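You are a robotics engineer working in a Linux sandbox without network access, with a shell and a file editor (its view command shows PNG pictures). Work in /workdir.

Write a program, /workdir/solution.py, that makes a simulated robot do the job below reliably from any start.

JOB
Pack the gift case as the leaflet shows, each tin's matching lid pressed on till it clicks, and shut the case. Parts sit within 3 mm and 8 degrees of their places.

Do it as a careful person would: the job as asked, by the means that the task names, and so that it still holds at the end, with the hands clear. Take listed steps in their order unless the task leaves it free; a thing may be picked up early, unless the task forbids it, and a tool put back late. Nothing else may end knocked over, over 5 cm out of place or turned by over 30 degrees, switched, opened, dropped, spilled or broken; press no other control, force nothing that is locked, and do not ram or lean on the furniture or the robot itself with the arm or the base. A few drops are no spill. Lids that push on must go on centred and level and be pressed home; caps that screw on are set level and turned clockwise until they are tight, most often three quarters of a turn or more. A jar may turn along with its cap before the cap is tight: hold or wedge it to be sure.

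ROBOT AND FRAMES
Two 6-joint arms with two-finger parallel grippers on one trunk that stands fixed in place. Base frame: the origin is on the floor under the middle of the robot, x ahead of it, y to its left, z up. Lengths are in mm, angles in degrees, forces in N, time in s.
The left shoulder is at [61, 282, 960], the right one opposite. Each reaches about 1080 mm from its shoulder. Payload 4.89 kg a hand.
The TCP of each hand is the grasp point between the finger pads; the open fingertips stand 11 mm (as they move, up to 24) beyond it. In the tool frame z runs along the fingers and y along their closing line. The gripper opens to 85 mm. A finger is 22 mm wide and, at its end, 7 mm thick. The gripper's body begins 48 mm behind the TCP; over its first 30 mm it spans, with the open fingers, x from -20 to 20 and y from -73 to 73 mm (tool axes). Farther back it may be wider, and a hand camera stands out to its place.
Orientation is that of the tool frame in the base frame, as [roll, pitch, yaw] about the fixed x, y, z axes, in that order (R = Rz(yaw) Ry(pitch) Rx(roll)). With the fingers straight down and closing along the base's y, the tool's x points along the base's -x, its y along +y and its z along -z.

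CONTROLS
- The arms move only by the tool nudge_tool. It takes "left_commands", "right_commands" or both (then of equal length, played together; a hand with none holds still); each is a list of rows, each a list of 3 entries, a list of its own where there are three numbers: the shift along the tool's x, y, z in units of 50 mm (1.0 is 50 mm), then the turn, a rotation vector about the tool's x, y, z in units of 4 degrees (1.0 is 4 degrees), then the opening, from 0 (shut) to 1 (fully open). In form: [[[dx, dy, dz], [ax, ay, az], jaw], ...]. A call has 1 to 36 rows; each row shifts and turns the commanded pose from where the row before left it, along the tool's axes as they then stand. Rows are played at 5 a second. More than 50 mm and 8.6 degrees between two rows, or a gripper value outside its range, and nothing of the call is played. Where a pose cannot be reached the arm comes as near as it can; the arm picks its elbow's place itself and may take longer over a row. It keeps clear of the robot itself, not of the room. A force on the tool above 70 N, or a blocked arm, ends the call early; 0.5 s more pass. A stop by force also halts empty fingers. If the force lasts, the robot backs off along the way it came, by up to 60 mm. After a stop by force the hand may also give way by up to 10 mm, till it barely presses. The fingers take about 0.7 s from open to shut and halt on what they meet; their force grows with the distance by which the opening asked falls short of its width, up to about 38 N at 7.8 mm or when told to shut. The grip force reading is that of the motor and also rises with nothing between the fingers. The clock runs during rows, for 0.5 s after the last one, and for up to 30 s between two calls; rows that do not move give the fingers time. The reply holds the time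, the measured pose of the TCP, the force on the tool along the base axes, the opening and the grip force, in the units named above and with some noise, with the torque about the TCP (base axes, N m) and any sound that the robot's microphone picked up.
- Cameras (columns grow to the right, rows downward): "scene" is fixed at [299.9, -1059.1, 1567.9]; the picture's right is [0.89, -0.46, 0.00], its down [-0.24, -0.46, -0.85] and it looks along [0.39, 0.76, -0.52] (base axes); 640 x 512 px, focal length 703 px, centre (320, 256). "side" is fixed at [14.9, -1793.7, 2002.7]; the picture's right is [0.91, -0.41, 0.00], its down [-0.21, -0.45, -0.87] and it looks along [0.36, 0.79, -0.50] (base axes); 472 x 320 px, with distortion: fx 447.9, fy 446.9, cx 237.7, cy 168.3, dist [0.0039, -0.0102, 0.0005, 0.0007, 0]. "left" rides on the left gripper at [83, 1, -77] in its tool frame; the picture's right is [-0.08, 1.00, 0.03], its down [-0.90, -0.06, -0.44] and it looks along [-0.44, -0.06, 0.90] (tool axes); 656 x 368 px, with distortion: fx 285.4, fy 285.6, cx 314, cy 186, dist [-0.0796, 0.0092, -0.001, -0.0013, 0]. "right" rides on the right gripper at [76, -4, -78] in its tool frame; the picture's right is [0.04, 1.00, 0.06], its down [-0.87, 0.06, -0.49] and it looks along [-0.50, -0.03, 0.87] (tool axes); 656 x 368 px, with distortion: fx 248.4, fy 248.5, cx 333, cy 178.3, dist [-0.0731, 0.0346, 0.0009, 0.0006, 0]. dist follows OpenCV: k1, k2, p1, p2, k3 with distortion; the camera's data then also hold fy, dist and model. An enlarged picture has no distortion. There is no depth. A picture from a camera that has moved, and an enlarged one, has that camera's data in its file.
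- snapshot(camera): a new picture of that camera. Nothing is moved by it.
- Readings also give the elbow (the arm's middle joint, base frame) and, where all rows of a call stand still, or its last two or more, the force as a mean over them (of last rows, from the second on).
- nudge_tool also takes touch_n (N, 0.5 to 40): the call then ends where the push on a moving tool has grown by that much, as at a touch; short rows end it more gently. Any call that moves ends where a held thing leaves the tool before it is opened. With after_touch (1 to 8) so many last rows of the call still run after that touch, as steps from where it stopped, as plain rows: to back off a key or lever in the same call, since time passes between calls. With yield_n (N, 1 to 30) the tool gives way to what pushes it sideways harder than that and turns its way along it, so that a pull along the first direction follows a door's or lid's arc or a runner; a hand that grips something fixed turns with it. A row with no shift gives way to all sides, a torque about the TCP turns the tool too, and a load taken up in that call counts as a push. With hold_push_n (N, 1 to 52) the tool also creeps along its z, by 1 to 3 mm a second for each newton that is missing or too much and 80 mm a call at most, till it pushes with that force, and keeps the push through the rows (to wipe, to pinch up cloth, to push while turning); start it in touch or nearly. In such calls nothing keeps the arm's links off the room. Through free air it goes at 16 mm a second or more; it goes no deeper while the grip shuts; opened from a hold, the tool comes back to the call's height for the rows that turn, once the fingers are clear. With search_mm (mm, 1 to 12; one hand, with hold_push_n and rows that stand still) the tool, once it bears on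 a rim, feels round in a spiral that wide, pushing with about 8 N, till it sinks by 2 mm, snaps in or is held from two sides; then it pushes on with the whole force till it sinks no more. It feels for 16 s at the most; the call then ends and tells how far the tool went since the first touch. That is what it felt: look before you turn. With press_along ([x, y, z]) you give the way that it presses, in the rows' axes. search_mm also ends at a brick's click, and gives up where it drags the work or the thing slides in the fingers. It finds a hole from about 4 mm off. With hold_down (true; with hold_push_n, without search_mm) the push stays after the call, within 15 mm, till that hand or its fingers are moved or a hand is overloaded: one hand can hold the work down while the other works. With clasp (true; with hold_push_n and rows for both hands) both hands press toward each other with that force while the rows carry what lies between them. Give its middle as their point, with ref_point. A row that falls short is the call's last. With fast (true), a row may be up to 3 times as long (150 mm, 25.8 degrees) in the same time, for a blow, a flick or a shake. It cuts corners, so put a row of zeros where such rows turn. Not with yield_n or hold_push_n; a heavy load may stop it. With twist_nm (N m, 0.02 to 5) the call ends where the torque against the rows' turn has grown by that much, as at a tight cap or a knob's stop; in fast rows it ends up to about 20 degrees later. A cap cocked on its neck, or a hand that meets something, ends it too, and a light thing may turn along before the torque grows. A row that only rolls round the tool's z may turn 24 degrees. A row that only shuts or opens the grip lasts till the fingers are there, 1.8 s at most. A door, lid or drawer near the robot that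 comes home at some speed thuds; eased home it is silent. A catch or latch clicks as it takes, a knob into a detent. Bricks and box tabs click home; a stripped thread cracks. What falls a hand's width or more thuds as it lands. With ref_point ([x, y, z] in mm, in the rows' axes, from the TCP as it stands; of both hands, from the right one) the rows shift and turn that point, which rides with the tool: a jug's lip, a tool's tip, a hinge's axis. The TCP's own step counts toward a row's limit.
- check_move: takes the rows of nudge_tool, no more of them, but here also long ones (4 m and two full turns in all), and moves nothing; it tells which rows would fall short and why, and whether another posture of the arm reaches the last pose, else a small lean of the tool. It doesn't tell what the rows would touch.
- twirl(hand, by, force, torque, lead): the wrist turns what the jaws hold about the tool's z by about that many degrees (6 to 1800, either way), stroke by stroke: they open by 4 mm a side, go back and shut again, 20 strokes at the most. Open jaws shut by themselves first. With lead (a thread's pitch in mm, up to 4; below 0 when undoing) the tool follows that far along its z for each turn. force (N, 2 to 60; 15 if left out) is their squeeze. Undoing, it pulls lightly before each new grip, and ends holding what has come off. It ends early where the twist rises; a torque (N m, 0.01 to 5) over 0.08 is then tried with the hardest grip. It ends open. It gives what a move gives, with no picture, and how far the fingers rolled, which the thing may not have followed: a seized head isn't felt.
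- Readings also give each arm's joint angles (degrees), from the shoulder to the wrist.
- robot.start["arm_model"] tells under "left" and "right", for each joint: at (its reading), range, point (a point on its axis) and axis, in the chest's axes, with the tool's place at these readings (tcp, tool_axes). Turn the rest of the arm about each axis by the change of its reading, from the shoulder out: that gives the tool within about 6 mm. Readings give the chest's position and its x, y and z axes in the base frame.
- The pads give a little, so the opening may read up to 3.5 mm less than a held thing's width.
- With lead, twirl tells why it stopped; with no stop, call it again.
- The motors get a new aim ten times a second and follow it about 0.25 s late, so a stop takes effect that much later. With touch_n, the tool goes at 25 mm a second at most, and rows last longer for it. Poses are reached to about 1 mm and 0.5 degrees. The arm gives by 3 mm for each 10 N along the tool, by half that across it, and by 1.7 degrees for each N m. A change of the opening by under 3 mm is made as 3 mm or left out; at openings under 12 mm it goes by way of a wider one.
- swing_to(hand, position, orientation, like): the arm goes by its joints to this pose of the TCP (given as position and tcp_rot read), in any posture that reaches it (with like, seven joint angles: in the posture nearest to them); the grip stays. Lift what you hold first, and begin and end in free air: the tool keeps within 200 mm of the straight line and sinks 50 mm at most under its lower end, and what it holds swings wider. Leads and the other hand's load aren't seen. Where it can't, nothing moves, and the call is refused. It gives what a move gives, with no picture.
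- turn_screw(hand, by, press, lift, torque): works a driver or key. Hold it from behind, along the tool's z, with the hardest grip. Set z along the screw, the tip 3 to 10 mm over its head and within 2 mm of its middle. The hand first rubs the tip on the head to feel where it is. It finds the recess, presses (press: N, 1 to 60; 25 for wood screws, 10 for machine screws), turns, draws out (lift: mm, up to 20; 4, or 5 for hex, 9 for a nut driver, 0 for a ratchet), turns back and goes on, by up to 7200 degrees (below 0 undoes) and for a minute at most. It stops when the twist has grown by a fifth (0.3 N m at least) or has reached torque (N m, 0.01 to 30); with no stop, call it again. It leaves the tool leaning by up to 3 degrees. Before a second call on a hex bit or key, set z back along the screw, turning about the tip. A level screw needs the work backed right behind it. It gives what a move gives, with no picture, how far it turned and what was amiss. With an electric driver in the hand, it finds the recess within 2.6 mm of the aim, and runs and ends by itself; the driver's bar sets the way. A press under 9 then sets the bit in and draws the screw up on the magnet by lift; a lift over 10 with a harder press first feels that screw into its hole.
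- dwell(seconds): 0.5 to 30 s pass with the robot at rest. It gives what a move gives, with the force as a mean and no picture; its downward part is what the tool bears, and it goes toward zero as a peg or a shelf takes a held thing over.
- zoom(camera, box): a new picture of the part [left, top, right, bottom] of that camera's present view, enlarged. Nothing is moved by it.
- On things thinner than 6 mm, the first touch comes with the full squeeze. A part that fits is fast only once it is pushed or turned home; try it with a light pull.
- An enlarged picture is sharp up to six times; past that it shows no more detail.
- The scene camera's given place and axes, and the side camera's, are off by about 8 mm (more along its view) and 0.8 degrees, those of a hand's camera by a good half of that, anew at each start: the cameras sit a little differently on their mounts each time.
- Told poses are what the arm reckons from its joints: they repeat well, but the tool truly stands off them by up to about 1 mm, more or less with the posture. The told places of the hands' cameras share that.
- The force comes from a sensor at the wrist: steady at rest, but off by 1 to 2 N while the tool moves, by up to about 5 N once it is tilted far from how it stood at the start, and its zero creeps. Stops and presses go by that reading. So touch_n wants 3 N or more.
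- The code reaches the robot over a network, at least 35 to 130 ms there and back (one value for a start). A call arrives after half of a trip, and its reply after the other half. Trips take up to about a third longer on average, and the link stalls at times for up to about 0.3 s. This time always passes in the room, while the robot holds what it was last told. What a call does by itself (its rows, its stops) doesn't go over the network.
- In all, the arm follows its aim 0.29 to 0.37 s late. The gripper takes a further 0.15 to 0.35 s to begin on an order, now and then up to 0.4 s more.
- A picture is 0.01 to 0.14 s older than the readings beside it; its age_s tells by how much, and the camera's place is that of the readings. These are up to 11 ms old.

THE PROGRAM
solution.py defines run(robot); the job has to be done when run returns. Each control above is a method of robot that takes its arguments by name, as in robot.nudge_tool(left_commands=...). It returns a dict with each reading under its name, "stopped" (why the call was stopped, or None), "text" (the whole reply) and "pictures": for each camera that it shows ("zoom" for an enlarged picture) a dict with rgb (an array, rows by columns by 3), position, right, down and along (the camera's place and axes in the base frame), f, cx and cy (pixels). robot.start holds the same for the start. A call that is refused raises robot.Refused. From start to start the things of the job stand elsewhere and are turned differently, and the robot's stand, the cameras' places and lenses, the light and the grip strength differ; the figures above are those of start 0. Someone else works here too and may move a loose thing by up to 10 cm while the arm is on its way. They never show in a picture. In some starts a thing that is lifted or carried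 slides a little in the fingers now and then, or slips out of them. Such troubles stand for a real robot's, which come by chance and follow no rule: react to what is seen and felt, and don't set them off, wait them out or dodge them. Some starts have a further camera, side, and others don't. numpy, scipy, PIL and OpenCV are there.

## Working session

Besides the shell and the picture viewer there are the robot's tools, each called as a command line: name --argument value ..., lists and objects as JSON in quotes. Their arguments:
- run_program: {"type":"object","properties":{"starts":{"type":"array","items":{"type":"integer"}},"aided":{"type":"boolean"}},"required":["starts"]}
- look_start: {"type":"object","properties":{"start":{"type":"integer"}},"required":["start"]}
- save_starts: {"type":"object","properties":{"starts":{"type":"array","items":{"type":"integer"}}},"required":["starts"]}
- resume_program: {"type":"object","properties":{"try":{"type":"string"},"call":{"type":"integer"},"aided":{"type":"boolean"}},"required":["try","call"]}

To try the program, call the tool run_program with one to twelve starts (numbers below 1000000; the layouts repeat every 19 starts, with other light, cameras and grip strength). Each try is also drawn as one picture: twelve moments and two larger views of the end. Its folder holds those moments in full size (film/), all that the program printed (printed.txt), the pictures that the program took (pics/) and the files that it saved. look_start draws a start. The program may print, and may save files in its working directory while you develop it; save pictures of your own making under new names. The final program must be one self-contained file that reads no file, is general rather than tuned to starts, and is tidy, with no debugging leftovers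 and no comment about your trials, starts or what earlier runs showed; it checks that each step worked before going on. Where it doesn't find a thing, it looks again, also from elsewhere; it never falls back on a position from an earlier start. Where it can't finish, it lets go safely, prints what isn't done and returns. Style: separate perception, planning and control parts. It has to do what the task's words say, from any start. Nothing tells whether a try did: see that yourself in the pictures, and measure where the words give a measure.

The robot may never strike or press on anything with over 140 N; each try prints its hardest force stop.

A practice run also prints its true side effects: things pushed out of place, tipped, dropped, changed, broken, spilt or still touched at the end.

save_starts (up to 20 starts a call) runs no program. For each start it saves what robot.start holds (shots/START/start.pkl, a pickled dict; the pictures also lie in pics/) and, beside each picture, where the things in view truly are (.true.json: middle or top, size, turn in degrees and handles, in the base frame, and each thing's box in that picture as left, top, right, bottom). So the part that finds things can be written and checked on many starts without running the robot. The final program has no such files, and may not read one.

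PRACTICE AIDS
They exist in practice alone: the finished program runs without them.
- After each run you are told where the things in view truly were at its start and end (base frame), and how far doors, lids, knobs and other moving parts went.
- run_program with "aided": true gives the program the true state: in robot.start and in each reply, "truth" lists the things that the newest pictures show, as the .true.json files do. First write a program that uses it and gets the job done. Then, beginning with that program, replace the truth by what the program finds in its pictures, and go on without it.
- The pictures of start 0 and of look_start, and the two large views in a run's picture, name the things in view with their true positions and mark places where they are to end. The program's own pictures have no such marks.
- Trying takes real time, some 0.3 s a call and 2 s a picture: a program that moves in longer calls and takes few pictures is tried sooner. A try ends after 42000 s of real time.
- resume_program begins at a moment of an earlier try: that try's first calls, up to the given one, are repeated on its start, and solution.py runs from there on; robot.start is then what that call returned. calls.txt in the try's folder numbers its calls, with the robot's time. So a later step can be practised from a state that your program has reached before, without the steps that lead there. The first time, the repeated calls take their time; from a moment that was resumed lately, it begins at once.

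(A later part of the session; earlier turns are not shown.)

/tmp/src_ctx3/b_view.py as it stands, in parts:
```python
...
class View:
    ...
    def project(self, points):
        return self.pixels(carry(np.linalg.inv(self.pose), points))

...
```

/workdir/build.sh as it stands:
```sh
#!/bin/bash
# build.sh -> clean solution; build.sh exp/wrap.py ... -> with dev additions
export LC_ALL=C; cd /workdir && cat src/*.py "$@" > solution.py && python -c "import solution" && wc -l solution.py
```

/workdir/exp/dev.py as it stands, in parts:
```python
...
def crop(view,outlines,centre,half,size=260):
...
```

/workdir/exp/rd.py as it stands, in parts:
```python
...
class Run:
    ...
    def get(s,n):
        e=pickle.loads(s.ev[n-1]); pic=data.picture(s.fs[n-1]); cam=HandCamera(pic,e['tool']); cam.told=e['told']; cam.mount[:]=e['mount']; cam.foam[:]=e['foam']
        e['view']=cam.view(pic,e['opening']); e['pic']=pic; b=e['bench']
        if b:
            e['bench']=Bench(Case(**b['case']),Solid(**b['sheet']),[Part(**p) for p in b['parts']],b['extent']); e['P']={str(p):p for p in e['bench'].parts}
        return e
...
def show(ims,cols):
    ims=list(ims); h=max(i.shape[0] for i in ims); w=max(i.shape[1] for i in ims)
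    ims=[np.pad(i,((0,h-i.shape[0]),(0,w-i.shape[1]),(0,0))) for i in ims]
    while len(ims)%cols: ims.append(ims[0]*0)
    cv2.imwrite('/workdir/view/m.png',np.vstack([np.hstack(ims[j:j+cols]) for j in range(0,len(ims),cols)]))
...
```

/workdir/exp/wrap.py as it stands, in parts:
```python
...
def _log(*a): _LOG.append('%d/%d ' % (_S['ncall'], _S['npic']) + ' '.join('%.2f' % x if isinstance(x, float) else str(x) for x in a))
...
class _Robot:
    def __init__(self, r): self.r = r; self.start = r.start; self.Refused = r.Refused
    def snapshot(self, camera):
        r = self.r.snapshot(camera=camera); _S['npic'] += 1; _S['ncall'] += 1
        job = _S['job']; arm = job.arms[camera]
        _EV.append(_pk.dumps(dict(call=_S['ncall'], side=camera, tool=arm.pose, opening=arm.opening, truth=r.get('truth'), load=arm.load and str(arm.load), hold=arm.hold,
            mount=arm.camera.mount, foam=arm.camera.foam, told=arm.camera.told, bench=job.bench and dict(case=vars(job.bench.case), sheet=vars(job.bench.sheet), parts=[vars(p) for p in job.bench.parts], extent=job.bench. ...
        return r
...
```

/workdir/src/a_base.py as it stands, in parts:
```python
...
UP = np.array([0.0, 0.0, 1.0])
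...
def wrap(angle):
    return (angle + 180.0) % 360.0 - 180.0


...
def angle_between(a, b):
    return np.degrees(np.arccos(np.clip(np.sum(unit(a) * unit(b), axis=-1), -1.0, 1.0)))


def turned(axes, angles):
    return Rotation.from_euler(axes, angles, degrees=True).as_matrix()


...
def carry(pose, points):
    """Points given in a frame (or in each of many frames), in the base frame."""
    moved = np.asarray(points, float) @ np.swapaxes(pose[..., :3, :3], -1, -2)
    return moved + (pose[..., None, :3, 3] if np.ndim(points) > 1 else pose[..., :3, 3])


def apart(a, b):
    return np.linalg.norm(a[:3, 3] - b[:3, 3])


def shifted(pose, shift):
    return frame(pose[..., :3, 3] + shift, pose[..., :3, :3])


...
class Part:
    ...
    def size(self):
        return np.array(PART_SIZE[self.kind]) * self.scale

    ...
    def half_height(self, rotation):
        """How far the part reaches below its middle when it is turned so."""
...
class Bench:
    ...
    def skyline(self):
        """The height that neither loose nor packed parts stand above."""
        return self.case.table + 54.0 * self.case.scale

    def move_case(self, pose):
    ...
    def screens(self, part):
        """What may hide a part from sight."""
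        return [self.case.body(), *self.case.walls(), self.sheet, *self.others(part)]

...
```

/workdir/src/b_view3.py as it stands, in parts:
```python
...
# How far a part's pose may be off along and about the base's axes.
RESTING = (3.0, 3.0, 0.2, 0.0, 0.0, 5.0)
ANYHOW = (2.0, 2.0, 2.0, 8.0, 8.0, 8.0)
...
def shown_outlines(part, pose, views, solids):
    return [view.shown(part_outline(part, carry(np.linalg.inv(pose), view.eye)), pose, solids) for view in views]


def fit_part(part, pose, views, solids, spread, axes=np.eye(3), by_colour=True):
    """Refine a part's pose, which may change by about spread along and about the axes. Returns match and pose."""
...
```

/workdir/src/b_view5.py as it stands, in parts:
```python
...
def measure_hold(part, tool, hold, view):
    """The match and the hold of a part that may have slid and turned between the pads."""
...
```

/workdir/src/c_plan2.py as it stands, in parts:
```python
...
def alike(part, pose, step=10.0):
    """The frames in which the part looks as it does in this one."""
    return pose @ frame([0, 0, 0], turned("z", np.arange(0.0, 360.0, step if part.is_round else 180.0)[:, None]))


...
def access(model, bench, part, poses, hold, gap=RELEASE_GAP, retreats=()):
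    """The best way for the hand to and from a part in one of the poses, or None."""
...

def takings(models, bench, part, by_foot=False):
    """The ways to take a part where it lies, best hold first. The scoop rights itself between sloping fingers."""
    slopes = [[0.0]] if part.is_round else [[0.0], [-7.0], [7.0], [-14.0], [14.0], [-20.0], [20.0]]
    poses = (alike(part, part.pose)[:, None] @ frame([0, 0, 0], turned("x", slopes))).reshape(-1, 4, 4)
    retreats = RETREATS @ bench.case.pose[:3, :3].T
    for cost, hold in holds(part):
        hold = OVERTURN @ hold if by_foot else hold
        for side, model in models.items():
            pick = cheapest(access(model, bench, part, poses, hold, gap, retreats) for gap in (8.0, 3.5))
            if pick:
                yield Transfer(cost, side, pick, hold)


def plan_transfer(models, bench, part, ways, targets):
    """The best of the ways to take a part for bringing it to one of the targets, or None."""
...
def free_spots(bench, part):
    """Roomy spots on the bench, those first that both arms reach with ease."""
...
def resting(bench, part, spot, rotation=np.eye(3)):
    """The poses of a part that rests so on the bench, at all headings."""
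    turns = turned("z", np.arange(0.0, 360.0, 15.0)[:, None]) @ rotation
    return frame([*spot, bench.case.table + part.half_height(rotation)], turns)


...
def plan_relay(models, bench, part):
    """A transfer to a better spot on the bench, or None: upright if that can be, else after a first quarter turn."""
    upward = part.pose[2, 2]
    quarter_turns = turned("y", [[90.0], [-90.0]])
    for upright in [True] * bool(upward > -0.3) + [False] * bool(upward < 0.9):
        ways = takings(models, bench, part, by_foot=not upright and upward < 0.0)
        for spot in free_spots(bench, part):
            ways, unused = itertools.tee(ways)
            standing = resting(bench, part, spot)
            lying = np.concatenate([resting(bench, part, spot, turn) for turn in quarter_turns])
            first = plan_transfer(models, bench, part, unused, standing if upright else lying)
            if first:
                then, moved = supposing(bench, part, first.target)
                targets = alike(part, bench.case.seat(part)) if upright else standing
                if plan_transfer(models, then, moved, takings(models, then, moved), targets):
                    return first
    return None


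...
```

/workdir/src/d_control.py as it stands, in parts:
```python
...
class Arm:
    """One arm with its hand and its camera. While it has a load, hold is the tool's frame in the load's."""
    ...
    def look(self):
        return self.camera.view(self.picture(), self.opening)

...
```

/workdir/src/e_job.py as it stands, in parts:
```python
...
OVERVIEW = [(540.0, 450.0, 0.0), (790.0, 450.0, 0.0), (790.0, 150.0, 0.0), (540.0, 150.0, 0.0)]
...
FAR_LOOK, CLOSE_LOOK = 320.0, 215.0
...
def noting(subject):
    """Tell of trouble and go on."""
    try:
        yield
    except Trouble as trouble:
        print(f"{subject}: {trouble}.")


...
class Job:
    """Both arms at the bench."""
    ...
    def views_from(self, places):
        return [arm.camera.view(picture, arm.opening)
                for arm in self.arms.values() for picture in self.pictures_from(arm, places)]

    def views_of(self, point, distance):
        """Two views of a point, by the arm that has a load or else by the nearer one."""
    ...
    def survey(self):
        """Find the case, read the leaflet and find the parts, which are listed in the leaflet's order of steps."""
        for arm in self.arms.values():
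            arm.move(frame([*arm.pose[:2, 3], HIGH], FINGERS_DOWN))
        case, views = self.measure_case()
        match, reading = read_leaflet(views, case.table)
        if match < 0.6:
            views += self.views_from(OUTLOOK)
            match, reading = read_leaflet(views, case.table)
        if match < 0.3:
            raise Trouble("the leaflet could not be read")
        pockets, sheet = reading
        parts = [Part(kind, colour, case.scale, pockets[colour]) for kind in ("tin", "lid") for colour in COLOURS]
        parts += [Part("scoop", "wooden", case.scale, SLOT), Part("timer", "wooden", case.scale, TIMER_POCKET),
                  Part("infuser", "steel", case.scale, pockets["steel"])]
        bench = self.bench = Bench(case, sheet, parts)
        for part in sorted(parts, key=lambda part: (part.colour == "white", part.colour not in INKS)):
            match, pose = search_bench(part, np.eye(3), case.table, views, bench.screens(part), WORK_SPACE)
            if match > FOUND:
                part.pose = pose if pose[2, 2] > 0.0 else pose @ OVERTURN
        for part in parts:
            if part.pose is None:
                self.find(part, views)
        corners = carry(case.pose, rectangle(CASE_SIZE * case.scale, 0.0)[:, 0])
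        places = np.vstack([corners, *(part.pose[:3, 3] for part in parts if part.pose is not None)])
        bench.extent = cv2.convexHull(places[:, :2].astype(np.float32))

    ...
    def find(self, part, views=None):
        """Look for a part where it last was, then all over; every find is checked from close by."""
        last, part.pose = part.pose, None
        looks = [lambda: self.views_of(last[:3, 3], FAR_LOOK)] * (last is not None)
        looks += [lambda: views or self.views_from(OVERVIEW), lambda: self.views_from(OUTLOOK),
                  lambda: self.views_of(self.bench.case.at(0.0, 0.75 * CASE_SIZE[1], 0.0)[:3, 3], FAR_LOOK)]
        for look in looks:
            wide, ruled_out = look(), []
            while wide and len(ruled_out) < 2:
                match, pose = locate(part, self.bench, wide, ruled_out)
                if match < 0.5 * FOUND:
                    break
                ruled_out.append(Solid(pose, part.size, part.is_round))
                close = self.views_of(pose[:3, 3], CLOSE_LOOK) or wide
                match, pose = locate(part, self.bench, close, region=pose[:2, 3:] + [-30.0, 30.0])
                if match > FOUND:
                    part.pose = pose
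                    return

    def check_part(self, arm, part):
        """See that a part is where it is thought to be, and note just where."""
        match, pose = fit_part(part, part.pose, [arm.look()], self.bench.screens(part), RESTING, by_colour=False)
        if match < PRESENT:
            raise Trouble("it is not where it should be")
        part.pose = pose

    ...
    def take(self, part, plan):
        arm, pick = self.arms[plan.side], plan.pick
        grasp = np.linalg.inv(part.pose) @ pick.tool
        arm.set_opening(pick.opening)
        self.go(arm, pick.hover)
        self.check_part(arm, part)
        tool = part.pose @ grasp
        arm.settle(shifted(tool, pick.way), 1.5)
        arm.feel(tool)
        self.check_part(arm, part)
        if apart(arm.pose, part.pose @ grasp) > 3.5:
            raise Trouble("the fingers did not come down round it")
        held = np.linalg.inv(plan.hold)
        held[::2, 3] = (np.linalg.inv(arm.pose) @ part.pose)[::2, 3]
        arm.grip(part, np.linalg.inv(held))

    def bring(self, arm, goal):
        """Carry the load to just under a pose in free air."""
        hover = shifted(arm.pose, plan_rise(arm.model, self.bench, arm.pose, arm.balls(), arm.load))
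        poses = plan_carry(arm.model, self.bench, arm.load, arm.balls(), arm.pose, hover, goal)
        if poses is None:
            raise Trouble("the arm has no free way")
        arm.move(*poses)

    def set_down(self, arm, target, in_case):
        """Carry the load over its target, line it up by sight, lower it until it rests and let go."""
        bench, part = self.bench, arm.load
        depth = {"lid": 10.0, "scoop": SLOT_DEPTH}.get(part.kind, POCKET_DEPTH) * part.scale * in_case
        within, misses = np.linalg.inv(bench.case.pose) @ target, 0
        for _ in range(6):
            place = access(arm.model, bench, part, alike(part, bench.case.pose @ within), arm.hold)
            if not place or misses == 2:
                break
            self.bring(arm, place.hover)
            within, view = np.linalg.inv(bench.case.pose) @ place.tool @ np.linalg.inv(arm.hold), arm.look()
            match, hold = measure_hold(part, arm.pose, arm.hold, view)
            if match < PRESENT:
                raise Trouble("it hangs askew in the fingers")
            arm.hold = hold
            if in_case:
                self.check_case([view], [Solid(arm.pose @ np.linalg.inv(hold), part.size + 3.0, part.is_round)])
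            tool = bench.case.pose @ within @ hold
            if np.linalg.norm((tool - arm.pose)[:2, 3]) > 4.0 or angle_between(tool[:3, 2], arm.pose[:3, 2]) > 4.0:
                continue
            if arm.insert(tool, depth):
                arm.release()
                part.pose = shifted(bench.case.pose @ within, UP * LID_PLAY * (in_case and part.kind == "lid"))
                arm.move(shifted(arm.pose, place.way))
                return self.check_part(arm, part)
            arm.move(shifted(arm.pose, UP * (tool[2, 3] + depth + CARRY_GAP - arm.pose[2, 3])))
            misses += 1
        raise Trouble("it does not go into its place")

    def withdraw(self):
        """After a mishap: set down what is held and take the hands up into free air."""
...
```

run_program --starts '[0,2,12]' --aided true

```text
start 0: the program ran to its end; ended at 543 s after 267 calls; force stops 0; side effects: none; picture: runs/016_start0/film.png
truly, at the start (base frame, mm): gift case middle [762.0, 146.0, 750.0], turned -83.0 degrees; gift tin middle [811.0, 369.0, 758.0], turned -20.0 degrees; gift tin middle [960.0, 460.0, 758.0], turned 31.0 degrees; gift tin middle [694.0, -20.0, 758.0], turned -128.0 degrees; gift tin middle [667.0, 355.0, 758.0], turned 7.0 degrees; gift tin middle [821.0, 479.0, 758.0], turned -15.0 degrees; tea infuser middle [889.0, 359.0, 757.0], turned -79.0 degrees; sand timer middle [626.0, 193.0, 760.0], turned -8.0 degrees; bamboo scoop middle [797.0, -148.0, 745.0], turned 23.0 degrees; gift tin lid middle [731.0, -267.0, 742.0], turned -71.0 degrees; gift tin lid middle [684.0, -145.0, 742.0], turned 102.0 degrees; gift tin lid middle [829.0, -53.0, 742.0], turned -129.0 degrees; gift tin lid middle [913.0, 18.0, 742.0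], turned -124.0 degrees; gift tin lid middle [908.0, -161.0, 742.0], turned -179.0 degrees; gift case lid middle [907.0, 163.0, 841.0], turned to 110.0 degrees (shut 0.0, open 110.0)
truly, at the end (base frame, mm): gift case middle [762.0, 146.0, 750.0], turned -83.0 degrees; gift tin middle [809.0, 214.0, 764.0], turned -63.0 degrees; gift tin middle [817.0, 152.0, 764.0], turned 71.0 degrees; gift tin middle [824.0, 90.0, 764.0], turned -132.0 degrees; gift tin middle [748.0, 207.0, 764.0], turned -36.0 degrees; gift tin middle [755.0, 146.0, 764.0], turned -39.0 degrees; tea infuser middle [761.0, 84.0, 763.0], turned -111.0 degrees; sand timer middle [708.0, 71.0, 766.0], turned -12.0 degrees; bamboo scoop middle [698.0, 167.0, 763.0], turned -83.0 degrees; gift tin lid middle [809.0, 214.0, 783.0], turned 15.0 degrees; gift tin lid middle [817.0, 152.0, 783.0], turned 98.0 degrees; gift tin lid middle [824.0, 90.0, 783.0], turned -63.0 degrees; gift tin lid middle [748.0, 207.0, 783.0], turned -147.0 degrees; gift tin lid middle [755.0, 146.0, 783.0], turned 136.0 degrees
truly, parts that move: gift case lid turns from 0 (shut) to 110 (open) degrees: 110 at the start, -0 to 110 on the way, -0 at the end
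The case is packed and shut.
calls 267 pics 62 real 570 cpu 50

start 2: the program ran to its end; ended at 743 s after 328 calls; force stops 0; side effects: none; picture: runs/016_start2/film.png
truly, at the start (base frame, mm): gift case middle [783.0, 77.0, 746.0], turned -96.0 degrees; gift tin middle [812.0, 453.0, 754.0], turned 12.0 degrees; gift tin middle [847.0, 224.0, 754.0], turned 172.0 degrees; gift tin middle [634.0, 414.0, 754.0], turned -112.0 degrees; gift tin middle [996.0, 308.0, 754.0], turned -172.0 degrees; gift tin middle [944.0, 175.0, 754.0], turned -87.0 degrees; tea infuser middle [641.0, 233.0, 753.0], turned -42.0 degrees; sand timer middle [738.0, 293.0, 756.0], turned -51.0 degrees; bamboo scoop middle [865.0, -86.0, 741.0], turned 159.0 degrees; gift tin lid middle [733.0, -304.0, 738.0], turned 71.0 degrees; gift tin lid middle [825.0, -437.0, 738.0], turned 103.0 degrees; gift tin lid middle [907.0, -251.0, 738.0], turned -113.0 degrees; gift tin lid middle [780.0, -136.0, 738.0], turned -76.0 degrees; gift tin lid middle [674.0, -68.0, 738.0], turned -45.0 degrees
truly, at the end (base frame, mm): gift case middle [783.0, 77.0, 746.0], turned -96.0 degrees; gift tin middle [844.0, 134.0, 760.0], turned -43.0 degrees; gift tin middle [838.0, 72.0, 760.0], turned 125.0 degrees; gift tin middle [832.0, 11.0, 760.0], turned -158.0 degrees; gift tin middle [782.0, 140.0, 760.0], turned 1.0 degrees; gift tin middle [776.0, 78.0, 760.0], turned -112.0 degrees; tea infuser middle [769.0, 17.0, 759.0], turned -128.0 degrees; sand timer middle [714.0, 16.0, 762.0], turned -78.0 degrees; bamboo scoop middle [725.0, 112.0, 759.0], turned -95.0 degrees; gift tin lid middle [844.0, 134.0, 779.0], turned 106.0 degrees; gift tin lid middle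 [838.0, 72.0, 779.0], turned 147.0 degrees; gift tin lid middle [832.0, 11.0, 779.0], turned -159.0 degrees; gift tin lid middle [782.0, 140.0, 779.0], turned -103.0 degrees; gift tin lid middle [776.0, 78.0, 779.0], turned -71.0 degrees
truly, parts that move: gift case lid turns from 0 (shut) to 110 (open) degrees: 110 at the start, -0 to 110 on the way, -0 at the end
The wooden scoop: it does not go into its place.
The wooden scoop: it does not go into its place.
The case is packed and shut.
calls 328 pics 79 real 750 cpu 88

start 12: the program ran to its end; ended at 696 s after 318 calls; force stops 0; side effects: none; picture: runs/016_start12/film.png
truly, at the start (base frame, mm): gift case middle [761.0, -220.0, 755.0], turned 155.0 degrees; gift tin middle [1006.0, -255.0, 763.0], turned 83.0 degrees; gift tin middle [873.0, 62.0, 763.0], turned 56.0 degrees; gift tin middle [759.0, 161.0, 763.0], turned 90.0 degrees; gift tin middle [818.0, -63.0, 763.0], turned 149.0 degrees; gift tin middle [1012.0, 6.0, 763.0], turned 7.0 degrees; tea infuser middle [649.0, -109.0, 763.0], turned 51.0 degrees; sand timer middle [713.0, -31.0, 765.0], turned -174.0 degrees; bamboo scoop middle [690.0, -457.0, 751.0], turned -140.0 degrees; gift tin lid middle [630.0, -303.0, 748.0], turned 87.0 degrees; gift tin lid middle [876.0, -490.0, 748.0], turned 68.0 degrees; gift tin lid middle [541.0, -600.0, 748.0], turned -6.0 degrees; gift tin lid middle [697.0, -553.0, 748.0], turned 10.0 degrees; gift tin lid middle [899.0, -361.0, 748.0], turned 82.0 degrees; gift case lid middle [701.0, -350.0, 844.0], turned to 110.0 degrees (shut 0.0, open 110.0)
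truly, at the end (base frame, mm): gift case middle [761.0, -220.0, 755.0], turned 155.0 degrees; gift tin middle [795.0, -295.0, 769.0], turned 8.0 degrees; gift tin middle [739.0, -268.0, 769.0], turned -39.0 degrees; gift tin middle [684.0, -243.0, 769.0], turned -5.0 degrees; gift tin middle [820.0, -239.0, 769.0], turned 134.0 degrees; gift tin middle [765.0, -213.0, 769.0], turned -58.0 degrees; tea infuser middle [709.0, -188.0, 768.0], turned 57.0 degrees; sand timer middle [726.0, -136.0, 771.0], turned 172.0 degrees; bamboo scoop middle [812.0, -175.0, 768.0], turned 156.0 degrees; gift tin lid middle [795.0, -295.0, 787.0], turned -47.0 degrees; gift tin lid middle [739.0, -268.0, 787.0], turned 3.0 degrees; gift tin lid middle [684.0, -243.0, 787.0], turned 50.0 degrees; gift tin lid middle [820.0, -239.0, 787.0], turned 45.0 degrees; gift tin lid middle [765.0, -213.0, 787.0], turned 127.0 degrees
truly, parts that move: gift case lid turns from 0 (shut) to 110 (open) degrees: 110 at the start, -0 to 110 on the way, -0 at the end
The green lid: the fingers did not come down round it.
The case is packed and shut.
calls 318 pics 76 real 687 cpu 56
```

```bash
cd /workdir && ./build.sh >/dev/null; cp solution.py /workdir/exp/good_016.py; ls runs/016_start2 runs/016_start2/film | tr '\n' ' '; exp/lg 016_start2 "TAKE wooden scoop" 48; echo; exp/lg 016_start12 "DRAG" 22 all
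```

```text
runs/016_start2: calls.txt ev.pkl film film.png log.txt pics printed.txt solution.py  runs/016_start2/film: 00_0s.png 01_23s.png 02_71s.png 03_103s.png 04_141s.png 05_179s.png 06_225s.png 07_287s.png 08_361s.png 09_462s.png 10_605s.png 11_743s.png 204/48 TAKE wooden scoop right [865.4 -86.6 741.9] [-21.4 20. 7. ] way [ 0. 0. 60.1] to [724.4 111. 760.1] cost 129
208/49 seen check_part wooden scoop 0.63 [-0.6 -0.1 0. ] [0. 0. 0.1]
210/50 seen check_part wooden scoop 0.63 [-0.1 0. 0. ] [0. 0. 0.]
213/51 hold wooden scoop 0.48 [ 1.4 0.1 -3.5] [ 0. 1.1 -0.1]
213/51 case 0.66 [0.7 0.1 0.2] 0.07
219/51 TROUBLE it does not go into its place
219/51 WITHDRAW
223/51 FIND wooden scoop
228/53 search_bench wooden scoop 0.41 [ 712.2 -138.3 742.4] [0. 0. 1.]
228/53 search_anyhow wooden scoop 0.05 [724.4 195.6 795.7] [-0.3 0.2 -0.9]
232/55 search_bench wooden scoop 0.43 [ 711.4 -137.8 742.3] [0. 0. 1.]
232/55 search_anyhow wooden scoop 0.00 False False
232/55 REVIEW
238/57 case 0.63 [-0.6 -0.1 0.1] -0.16
238/57 seen review white lid 0.72 [ 0.3 -0.4 0.1] [0. 0. 0.]
238/57 seen review blue lid 0.74 [0.1 0.2 0.1] [0. 0. 0.]
238/57 seen review yellow lid 0.71 [0.5 0.1 0.1] [ 0. 0. -0.]
238/57 seen review red lid 0.67 [ 0.4 -0.2 0. ] [0. 0. 0.]
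238/57 seen review green lid 0.73 [0.3 0.1 0. ] [0. 0. 0.]
238/57 TAKE wooden scoop right [ 711.4 -137.8 742.3] [13.2 -0. 0. ] way [ 0. 0. 60.1] to [724.6 111. 760.4] cost 39
243/58 seen check_part wooden scoop 0.48 [ 0.3 -0. -0. ] [0. 0. 0.1]
245/59 seen check_part wooden scoop 0.47 [-0.2 -0.4 -0. ] [0. 0. 0.2]
246/59 TROUBLE it does not go into its place
246/59 WITHDRAW
250/59 FIND wooden scoop
255/61 search_bench wooden scoop 0.44 [ 711. -139.7 742.5] [0. 0. 1.]
255/61 search_anyhow wooden scoop 0.06 [744.1 258.3 757. ] [0.7 0.6 0.4]
259/63 search_bench wooden scoop 0.41 [ 710.4 -138.1 742.4] [0. 0. 1.]
259/63 search_anyhow wooden scoop 0.00 False False
259/63 REVIEW
264/65 case 0.64 [ 0. -0.1 0.1] -0.04
264/65 seen review white lid 0.72 [ 0.3 -0.4 0.1] [0. 0. 0.]
264/65 seen review blue lid 0.73 [0.1 0.3 0.1] [0. 0. 0.]
264/65 seen review yellow lid 0.72 [0.5 0.2 0.1] [ 0. 0. -0.]
264/65 seen review red lid 0.69 [ 0.4 -0.1 0. ] [0. 0. 0.]
264/65 seen review green lid 0.73 [0.2 0.1 0. ] [0. 0. 0.]
264/65 TAKE wooden scoop right [ 710.4 -138.1 742.4] [12.5 -0. 0. ] way [ 0. 0. 60.] to [724.6 111. 760.5] cost 39
269/66 seen check_part wooden scoop 0.48 [ 0.4 -1. -0. ] [0. 0. 0.5]
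271/67 seen check_part wooden scoop 0.48 [-0.4 0. -0. ] [0. 0. 0.4]
274/68 hold wooden scoop 0.58 [ 0.2 -0. 1. ] [ 0. -0.7 0.1]
274/68 case 0.74 [0.2 0.3 0.1] 0.12
282/69 seen check_part wooden scoop 0.66 [ 0.2 0.8 -0.1] [0. 0. 0.2]
282/69 TAKE wooden timer left [738.2 292.3 756.7] [ 0. -0. 0.] way [ 0. 0. 60.9] to [715.4 15.5 763.4] cost 20
286/70 seen check_part wooden timer 0.61 [-0.5 0.2 -0. ] [ 0. 0. -0.]
288/71 seen check_part wooden timer 0.58 [ 0.2 -0.1 -0.2] [0. 0. 0.]
291/72 hold wooden timer 0.53 [ 0.3 0. -0.1] [ 0. -0.2 0. ]
291/72 case 0.66 [-0.4 -0.3 0.1] -0.03
296/73 seen check_part wooden timer 0.71 [-1.2 -0. -0. ] [0. 0. 0.]

191/44 DRAG green lid
192/44 r 19 [ 593.4 -359.5 836.3] F [-0.4 0.4 -0.8] w 0.00 
193/44 r 16 touch=6.0 [ 615.2 -312.8 781.6] F [-0.2 -0.3 -0.5] w 0.00 
194/44 r 7 touch=6.0 [ 614.7 -313.4 777.6] F [0.2 0. 0.3] w 0.00 stop 6 (right hand): the force on t 
195/44 r 21 hold_=5.0 [ 594. -357.8 777.2] F [1. 2.5 5.2] w 0.00 
196/44 r 5 [ 593.9 -359. 830.1] F [ 0.1 0.3 -1.2] w 0.00 
196/44 FIND green lid
197/44 r 2 [ 593.9 -359. 830.2] F [ 0. 0.3 -1.4] w 85.10 
198/44 r 16 [ 613.6 -363.2 977. ] F [ 0.2 -0.4 0. ] w 85.10 
200/45 r 18 [ 624.2 -344.4 977.2] F [ 0. -0.7 0.2] w 85.10 
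201/46 search_bench green lid 0.74 [ 611.8 -347.1 748.4] [0. 0. 1.]
201/46 search_bench green lid 0.04 [ 591.4 -366.1 766.6] [0.9 0.5 0. ]
202/46 r 27 [ 637.1 -425.1 847.5] F [-0.2 -2.4 1.4] w 85.10 
204/47 r 26 [ 592.4 -376.2 872.7] F [ 0.2 -1.7 0. ] w 85.10 
205/48 search_bench green lid 0.76 [ 611.4 -346.5 748.5] [0. 0. 1.]
205/48 search_bench green lid 0.30 [ 598.6 -360.2 766.6] [0.6 0.8 0. ]
205/48 TAKE green lid right [ 611.4 -346.5 748.5] [60. 35. 0.] way [-17.2 -37.5 58.9] to [ 795.8 -294. 787.3] cost 103
206/48 r 2 [ 592.4 -376.3 872.6] F [ 0.1 -1.7 0.1] w 63.20 
207/48 r 6 [ 592.2 -388.2 828.1] F [-0.2 -1.7 0.7] w 63.20 
208/49 seen check_part green lid 0.64 [-0.2 0.1 0. ] [ 0. 0. -0.]
209/49 r 16 touch=6.0 [ 608.3 -349.4 768.6] F [-0.3 -1.9 0.9] w 63.20 
210/50 seen check_part green lid 0.58 [2.2 4.4 0. ] [0. 0. 0.]
```

View /workdir/runs/016_start2/film.png

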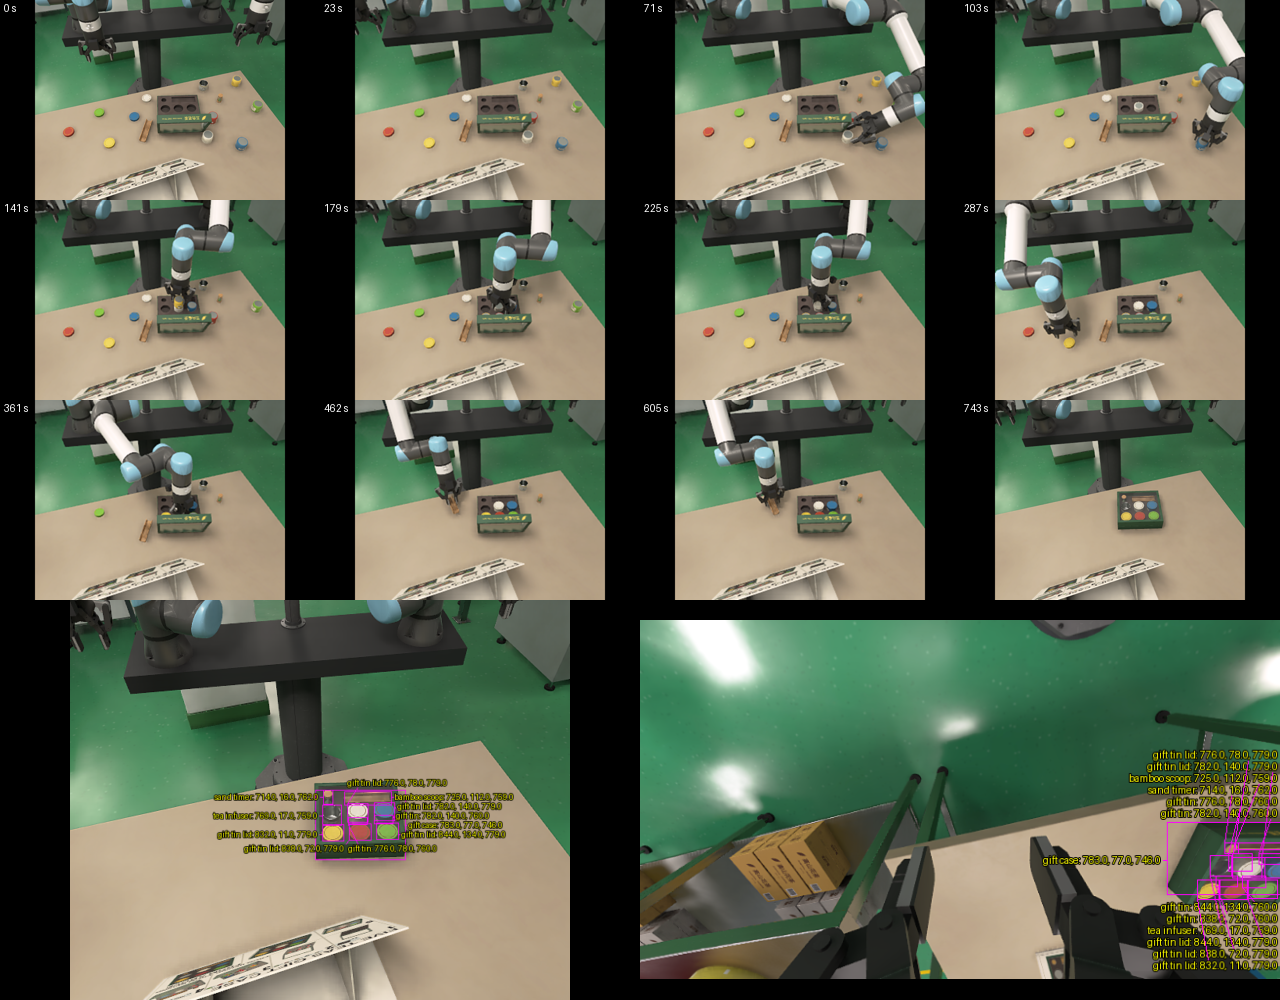

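```bash
cd /workdir && export OMP_NUM_THREADS=1; exp/lg 016_start2 "^211" 10 all; exp/lg 016_start12 "^210" 14 | cut -c1-100; cd exp; cat > t14.py <<'EOF'
"""t14.py RUN:pic:part ... crop with the believed pose"""
from rd import *
ims=[]
for a in sys.argv[1:]:
    name,n,part=a.split(':'); e=Run(name).get(int(n)); v=e['view']; p=[q for k,q in e['P'].items() if all(w in k for w in part.split('_'))][0]
    pose=e['tool']@np.linalg.inv(e['hold']) if e['load']==str(p) else p.pose
    o=[carry(pose,shown_outlines(p,pose,[v],[])[0])]
    if e['load']==str(p): m,h=measure_hold(p,e['tool'],e['hold'],v); q=e['tool']@np.linalg.inv(h)
    else: m,q=fit_part(p,pose,[v],e['bench'].screens(p),RESTING,by_colour=False)
    o.append(carry(q,shown_outlines(p,q,[v],[])[0])); ims.append(crop(v,o,pose[:3,3],70,400))
show(ims,3)
EOF
python t14.py 016_start2:50:scoop 016_start2:51:scoop 016_start2:68:scoop 016_start12:49:green_lid 016_start12:50:green_lid
```

```text
211/50 r 2 [861.1 -88.9 770.2] F [0.2 1. 2. ] w 30.30 
212/50 r 32 [723.6 108.1 829. ] F [ 1.3 0.9 -0.1] w 30.30 
213/51 hold wooden scoop 0.48 [ 1.4 0.1 -3.5] [ 0. 1.1 -0.1]
213/51 case 0.66 [0.7 0.1 0.2] 0.07
214/51 r 8 touch=6.0 [725.5 110. 797. ] F [0.9 1.1 0.5] w 30.30 
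215/51 r 2 [725.5 110. 797. ] F [0.8 0.9 0.5] w 30.30 
216/51 r 2 [725.5 110. 797. ] F [0.7 0.8 0.4] w 30.30 
217/51 r 2 [725.5 110. 797. ] F [1. 1.7 0. ] w 30.30 
218/51 r 9 touch=6.0 [725. 110.3 794.9] F [0.6 0.7 0.3] w 30.30 stop 4 (right hand): the force on t 
219/51 r 3 [725.1 110.6 805.4] F [ 1. 0.6 -0.1] w 30.30 
210/50 seen check_part green lid 0.58 [2.2 4.4 0. ] [0. 0. 0.]
210/50 TROUBLE the fingers did not come down round it
210/50 WITHDRAW
211/50 FIND green lid
216/52 search_bench green lid 0.71 [ 611.2 -346.9 748.4] [0. 0. 1.]
216/52 search_bench green lid 0.07 [ 582.4 -334. 766.6] [1. 0.1 0. ]
220/54 search_bench green lid 0.74 [ 611.5 -346.7 748.6] [0. 0. 1.]
220/54 search_bench green lid 0.30 [ 599.4 -363.2 766.6] [-0.6 -0.8 -0. ]
220/54 REVIEW
224/56 case 0.68 [ 0. 0.7 -0. ] -0.01
224/56 seen review white lid 0.76 [ 0.9 0.1 -0. ] [0. 0. 0.]
224/56 seen review blue lid 0.74 [ 1. -0.1 -0. ] [0. 0. 0.]
224/56 seen review yellow lid 0.81 [-0.2 0.1 -0. ] [0. 0. 0.]
224/56 seen review red lid 0.73 [ 0. 0.4 -0. ] [ 0. 0. -0.]
```

View /workdir/view/m.png

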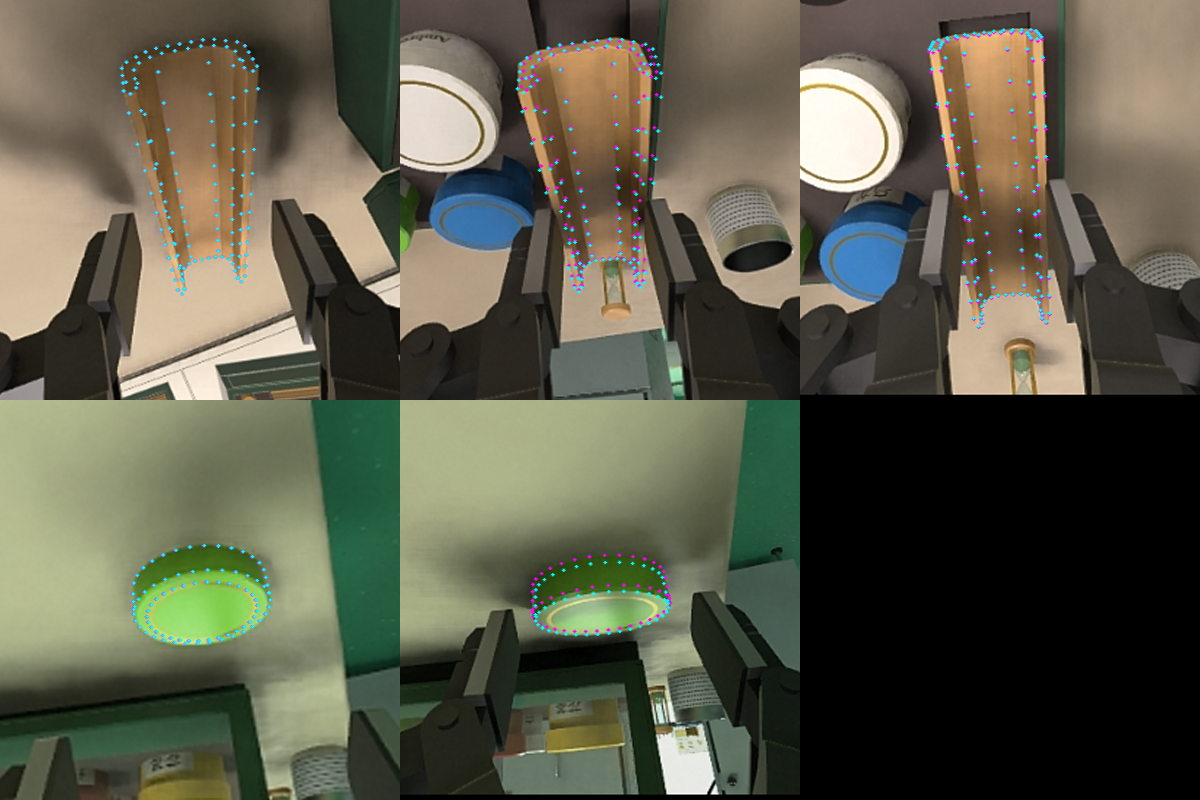

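```bash
cd /workdir && export OMP_NUM_THREADS=1; python - <<'EOF'
p='src/c_plan2.py'; s=open(p).read()
s=s.replace('''def takings(models, bench, part, by_foot=False):
    """The ways to take a part where it lies, best hold first. The scoop rights itself between sloping fingers."""
    slopes = [[0.0]] if part.is_round else [[0.0], [-7.0], [7.0], [-14.0], [14.0], [-20.0], [20.0]]
''','''def takings(models, bench, part, roughly=False, by_foot=False):
    """The ways to take a part where it lies, best hold first. Roughly, the scoop may sit rolled in the fingers."""
    slopes = [[0.0], [-7.0], [7.0], [-14.0], [14.0], [-20.0], [20.0]] if roughly and not part.is_round else [[0.0]]
''')
s=s.replace("takings(models, bench, part, by_foot=not upright and upward < 0.0)","takings(models, bench, part, roughly=True, by_foot=not upright and upward < 0.0)")
open(p,'w').write(s)
p='src/b_view3.py'; s=open(p).read()
s=s.replace("RESTING = (3.0","UNMOVED = (0.7, 0.7, 0.2, 0.0, 0.0, 1.0)\nRESTING = (3.0")
open(p,'w').write(s)
p='src/e_job.py'; s=open(p).read()
s=s.replace("def check_part(self, arm, part):","def check_part(self, arm, part, spread=RESTING):")
s=s.replace("[arm.look()], self.bench.screens(part), RESTING, by_colour=False)","[arm.look()], self.bench.screens(part), spread, by_colour=False)")
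s=s.replace('''        self.check_part(arm, part)
        if apart(arm.pose, part.pose @ grasp) > 3.5:''','''        self.check_part(arm, part, UNMOVED)
        if apart(arm.pose, tool) > 3.5:''')
s=s.replace('''            place = access(arm.model, bench, part, alike(part, bench.case.pose @ within), arm.hold)
            if not place or misses == 2:
                break
            self.bring(arm, place.hover)
            within, view = np.linalg.inv(bench.case.pose) @ place.tool @ np.linalg.inv(arm.hold), arm.look()
''','''            raised = shifted(bench.case.pose, 3.0 * UP)
            place = access(arm.model, bench, part, alike(part, raised @ within), arm.hold)
            if not place or misses == 2:
                break
            self.bring(arm, place.hover)
            within, view = np.linalg.inv(raised) @ place.tool @ np.linalg.inv(arm.hold), arm.look()
''')
s=s.replace('''                close = self.views_of(pose[:3, 3], CLOSE_LOOK) or wide
''','''                part.pose = pose
                close = self.views_of(pose[:3, 3], CLOSE_LOOK) or wide
                part.pose = None
''')
open(p,'w').write(s)
p='src/a_base.py'; s=open(p).read()
s=s.replace('''        """The height that neither loose nor packed parts stand above."""
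        return self.case.table + 54.0 * self.case.scale
''','''        """The height that no part stands above; one that is lost may lie on top of those in the case."""
        packed = self.case.table + 54.0 * self.case.scale
        return max(packed, *(packed + part.size[2] if part.pose is None else part.pose[2, 3] + part.half_height(part.pose)
                             for part in self.parts))
''')
open(p,'w').write(s)
EOF
cd exp; python - <<'EOF'
from rd import *
for name in ('013_start9','013_start12'):
    r=Run(name); seen=set()
    for ev in r.ev:
        for t in pickle.loads(ev)['truth'] or []:
            if t.get('tilt',0)>20 and t['name'] not in('leaflet','gift case lid') and (t['name'],t['tilt']//20) not in seen: seen.add((t['name'],t['tilt']//20)); print(t)
EOF
```

```text
{'name': 'gift tin lid', 'centre': [773.0, -5.0, 813.0], 'size': [49.0, 49.0, 11.0], 'yaw': -17.0, 'tilt': 21, 'foot_top_z': [797.0, 829.0]}
{'name': 'gift tin', 'centre': [769.0, 1.0, 771.0], 'size': [44.0, 44.0, 44.0], 'yaw': 37.0, 'tilt': 42, 'foot_top_z': [736.0, 807.0]}
{'name': 'gift tin lid', 'centre': [746.0, -24.0, 782.0], 'size': [49.0, 49.0, 11.0], 'yaw': 161.0, 'tilt': 95, 'foot_top_z': [753.0, 810.0]}
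{'name': 'tea infuser', 'centre': [845.0, 117.0, 811.0], 'size': [44.0, 44.0, 42.0], 'yaw': 164.0, 'tilt': 179, 'foot_top_z': [790.0, 832.0]}
{'name': 'tea infuser', 'centre': [691.0, -140.0, 812.0], 'size': [44.0, 44.0, 42.0], 'yaw': 178.0, 'tilt': 180, 'foot_top_z': [791.0, 833.0]}
{'name': 'tea infuser', 'centre': [689.0, -140.0, 813.0], 'size': [44.0, 44.0, 42.0], 'yaw': -46.0, 'tilt': 90, 'foot_top_z': [782.0, 844.0]}
{'name': 'bamboo scoop', 'centre': [595.0, -482.0, 855.0], 'size': [111.0, 30.0, 17.0], 'yaw': -21.0, 'tilt': 84, 'foot_top_z': [799.0, 911.0]}
{'name': 'bamboo scoop', 'centre': [749.0, 101.0, 804.0], 'size': [111.0, 30.0, 17.0], 'yaw': -31.0, 'tilt': 24, 'foot_top_z': [774.0, 835.0]}
```

```bash
cd /workdir && ls runs/*/pics/*zoom* | head -3; f=$(ls runs/*/pics/*zoom*.json | head -1); cat $f; echo; python -c "
import cv2,sys; print(cv2.imread('${f%.json}.png').shape)"; d=$(dirname $f); ls $d | head -20 | tr '\n' ' '; grep -n zoom $d/../calls.txt | head -3; cat $(ls $d/*left.json | sed -n 2p)
```

```text
runs/002_start1/pics/001_zoom.json
runs/002_start1/pics/001_zoom.png
runs/002_start1/pics/002_zoom.json
{"position": [705.4, -460.3, 1683.4], "right": [0.9591, -0.2831, 0.0], "down": [-0.2377, -0.8054, -0.543], "along": [0.1537, 0.5208, -0.8397], "f": 838.8, "cx": 158.1, "cy": 234.9, "age_s": 0.043}
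(512, 640, 3)
000_left.json 000_left.png 000_right.json 000_right.png 000_scene.json 000_scene.png 000_side.json 000_side.png 001_zoom.json 001_zoom.png 002_zoom.json 002_zoom.png 003_zoom.json 003_zoom.png 004_zoom.json 004_zoom.png 005_zoom.json 005_zoom.png 006_zoom.json 006_zoom.png 1:1 0.1 s zoom
2:2 0.2 s zoom
3:3 0.3 s zoom
```

```bash
cd /workdir && export OMP_NUM_THREADS=1; python - <<'EOF'
p='exp/wrap.py'; s=open(p).read()
s=s.replace('''    def snapshot(self, camera):
        r = self.r.snapshot(camera=camera); _S''','''    def zoom(self, camera, box): return self.snapshot(camera, box)
    def snapshot(self, camera, box=None):
        r = self.r.zoom(camera=camera, box=box) if box else self.r.snapshot(camera=camera); _S['truth'] = r.get('truth'); _S''')
s=s.replace("dict(call=_S['ncall'], ","dict(call=_S['ncall'], box=box, tag=_S.get('tag'), ")
open(p,'w').write(s)
EOF
cat > exp/colA.py <<'EOF'

_MAXT = 40
def _true(part, near):
    name = {'tin': 'gift tin', 'lid': 'gift tin lid', 'infuser': 'tea infuser', 'timer': 'sand timer', 'scoop': 'bamboo scoop'}[part.kind]
    return min([t for t in _S['truth'] if t['name'] == name], key=lambda t: np.linalg.norm(t['centre'] - near), default=None)
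def _shoot(job, part):
    _S['tag'] = ('far', str(part)); job.views_of(part.pose[:3, 3], FAR_LOOK)
    t = _true(part, part.pose[:3, 3]); _log('TRUE', part, t and np.array(t['centre']) - part.pose[:3, 3], t and t['tilt'], 'thought', round(angle_between(part.pose[:3, 2], UP)))
    if not t: return False
    point = np.array(t['centre']); look = Arm.look
    def both(arm):
        _S['tag'] = ('close', str(part)); v = look(arm)
        half = np.array([109.0, 61.0]); c = np.clip(v.project(point), half, np.array([656, 368]) - half)
        _S['tag'] = ('zoom', str(part)); arm.robot.zoom(arm.side, [int(x) for x in (*(c - half), *(c + half))])
        return v
    Arm.look = both
    try: job.views_of(point, CLOSE_LOOK)
    finally: Arm.look = look; _S['tag'] = None
    return np.linalg.norm(point - part.pose[:3, 3]) < 7 and abs(t['tilt'] - angle_between(part.pose[:3, 2], UP)) < 10
def _do(job):
    job.survey(); bench = job.bench; rng = np.random.default_rng(int(bench.case.pose[0, 3] * 100))
    for part in bench.parts:
        for lean in (90.0, 180.0)[:1 if part.kind == 'timer' or (part.kind == 'tin' and part.colour != 'white' and rng.random() < .5) else 2]:
            plan = None; ways = takings(job.models, bench, part, by_foot=lean > 100)
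            for spot in sorted(free_spots(bench, part), key=lambda s: np.linalg.norm(s - part.pose[:2, 3]))[:5]:
                ways, unused = itertools.tee(ways)
                plan = plan_transfer(job.models, bench, part, unused, np.concatenate([resting(bench, part, spot, turned('y', s * lean)) for s in (1, -1)]))
                if plan: break
            if not plan: _log('NOPLAN', part, lean); break
            with noting(str(part)):
                job.take(part, plan); job.set_down(job.arms[plan.side], plan.target, False)
            job.withdraw(); ok = False
            with noting('shoot'): ok = _shoot(job, part)
            if not ok: break
    _S['tag'] = ('overview', ''); job.views_from(OVERVIEW)
Job.do = _do
Job.undone = lambda job: []
EOF
cat exp/wrap.py exp/colA.py > /tmp/w.py; ./build.sh /tmp/w.py; exp/mk 0 2 3
```

```text
1936 solution.py
2 ok 170 1477 27s
3 ok 179 1521 27s
```

run_program --starts '[19,25]' --aided true

```text
start 19: the program ran to its end; ended at 865 s after 418 calls; force stops 0; side effects: none; picture: runs/017_start19/film.png
truly, at the start (base frame, mm): gift case middle [762.0, 146.0, 750.0], turned -83.0 degrees; gift tin middle [811.0, 369.0, 758.0], turned -20.0 degrees; gift tin middle [960.0, 460.0, 758.0], turned 31.0 degrees; gift tin middle [694.0, -20.0, 758.0], turned -128.0 degrees; gift tin middle [667.0, 355.0, 758.0], turned 7.0 degrees; gift tin middle [821.0, 479.0, 758.0], turned -15.0 degrees; tea infuser middle [889.0, 359.0, 757.0], turned -79.0 degrees; sand timer middle [626.0, 193.0, 760.0], turned -8.0 degrees; bamboo scoop middle [797.0, -148.0, 745.0], turned 23.0 degrees; gift tin lid middle [731.0, -267.0, 742.0], turned -71.0 degrees; gift tin lid middle [684.0, -145.0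, 742.0], turned 102.0 degrees; gift tin lid middle [829.0, -53.0, 742.0], turned -129.0 degrees; gift tin lid middle [913.0, 18.0, 742.0], turned -124.0 degrees; gift tin lid middle [908.0, -161.0, 742.0], turned -179.0 degrees; gift case lid middle [907.0, 163.0, 841.0], turned to 110.0 degrees (shut 0.0, open 110.0)
truly, at the end (base frame, mm): 
truly, parts that move: gift case lid turns from 0 (shut) to 110 (open) degrees: 110 at the start, 110 to 110 on the way, 110 at the end
white tin: it is not where it should be.
yellow tin: it does not go into its place.
green tin: it is not where it should be.
white lid: it is not where it should be.
blue lid: it is not where it should be.
yellow lid: it is not where it should be.
red lid: it is not where it should be.
green lid: it does not go into its place.
The case is packed and shut.
calls 418 pics 143 real 725 cpu 68

start 25: the program ran to its end; ended at 845 s after 412 calls; force stops 0; side effects: none; picture: runs/017_start25/film.png
truly, at the start (base frame, mm): gift case middle [886.0, 110.0, 747.0], turned -40.0 degrees; gift tin middle [666.0, 477.0, 756.0], turned -71.0 degrees; gift tin middle [708.0, 402.0, 756.0], turned -23.0 degrees; gift tin middle [765.0, 494.0, 756.0], turned 47.0 degrees; gift tin middle [647.0, 45.0, 756.0], turned 46.0 degrees; gift tin middle [654.0, 356.0, 756.0], turned 20.0 degrees; tea infuser middle [837.0, 384.0, 755.0], turned 103.0 degrees; sand timer middle [667.0, 303.0, 758.0], turned 142.0 degrees; bamboo scoop middle [673.0, -183.0, 742.0], turned -78.0 degrees; gift tin lid middle [713.0, -295.0, 739.0], turned -157.0 degrees; gift tin lid middle [924.0, -145.0, 739.0], turned -22.0 degrees; gift tin lid middle [763.0, -128.0, 739.0], turned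 -46.0 degrees; gift tin lid middle [709.0, -59.0, 739.0], turned -23.0 degrees; gift tin lid middle [922.0, -263.0, 739.0], turned 27.0 degrees
truly, at the end (base frame, mm): 
truly, parts that move: gift case lid turns from 0 (shut) to 110 (open) degrees: 110 at the start, 110 to 110 on the way, 110 at the end
white lid: it is not where it should be.
blue lid: it is not where it should be.
red lid: it does not go into its place.
green lid: it is not where it should be.
wooden timer: it is not where it should be.
The case is packed and shut.
calls 412 pics 143 real 720 cpu 70
```

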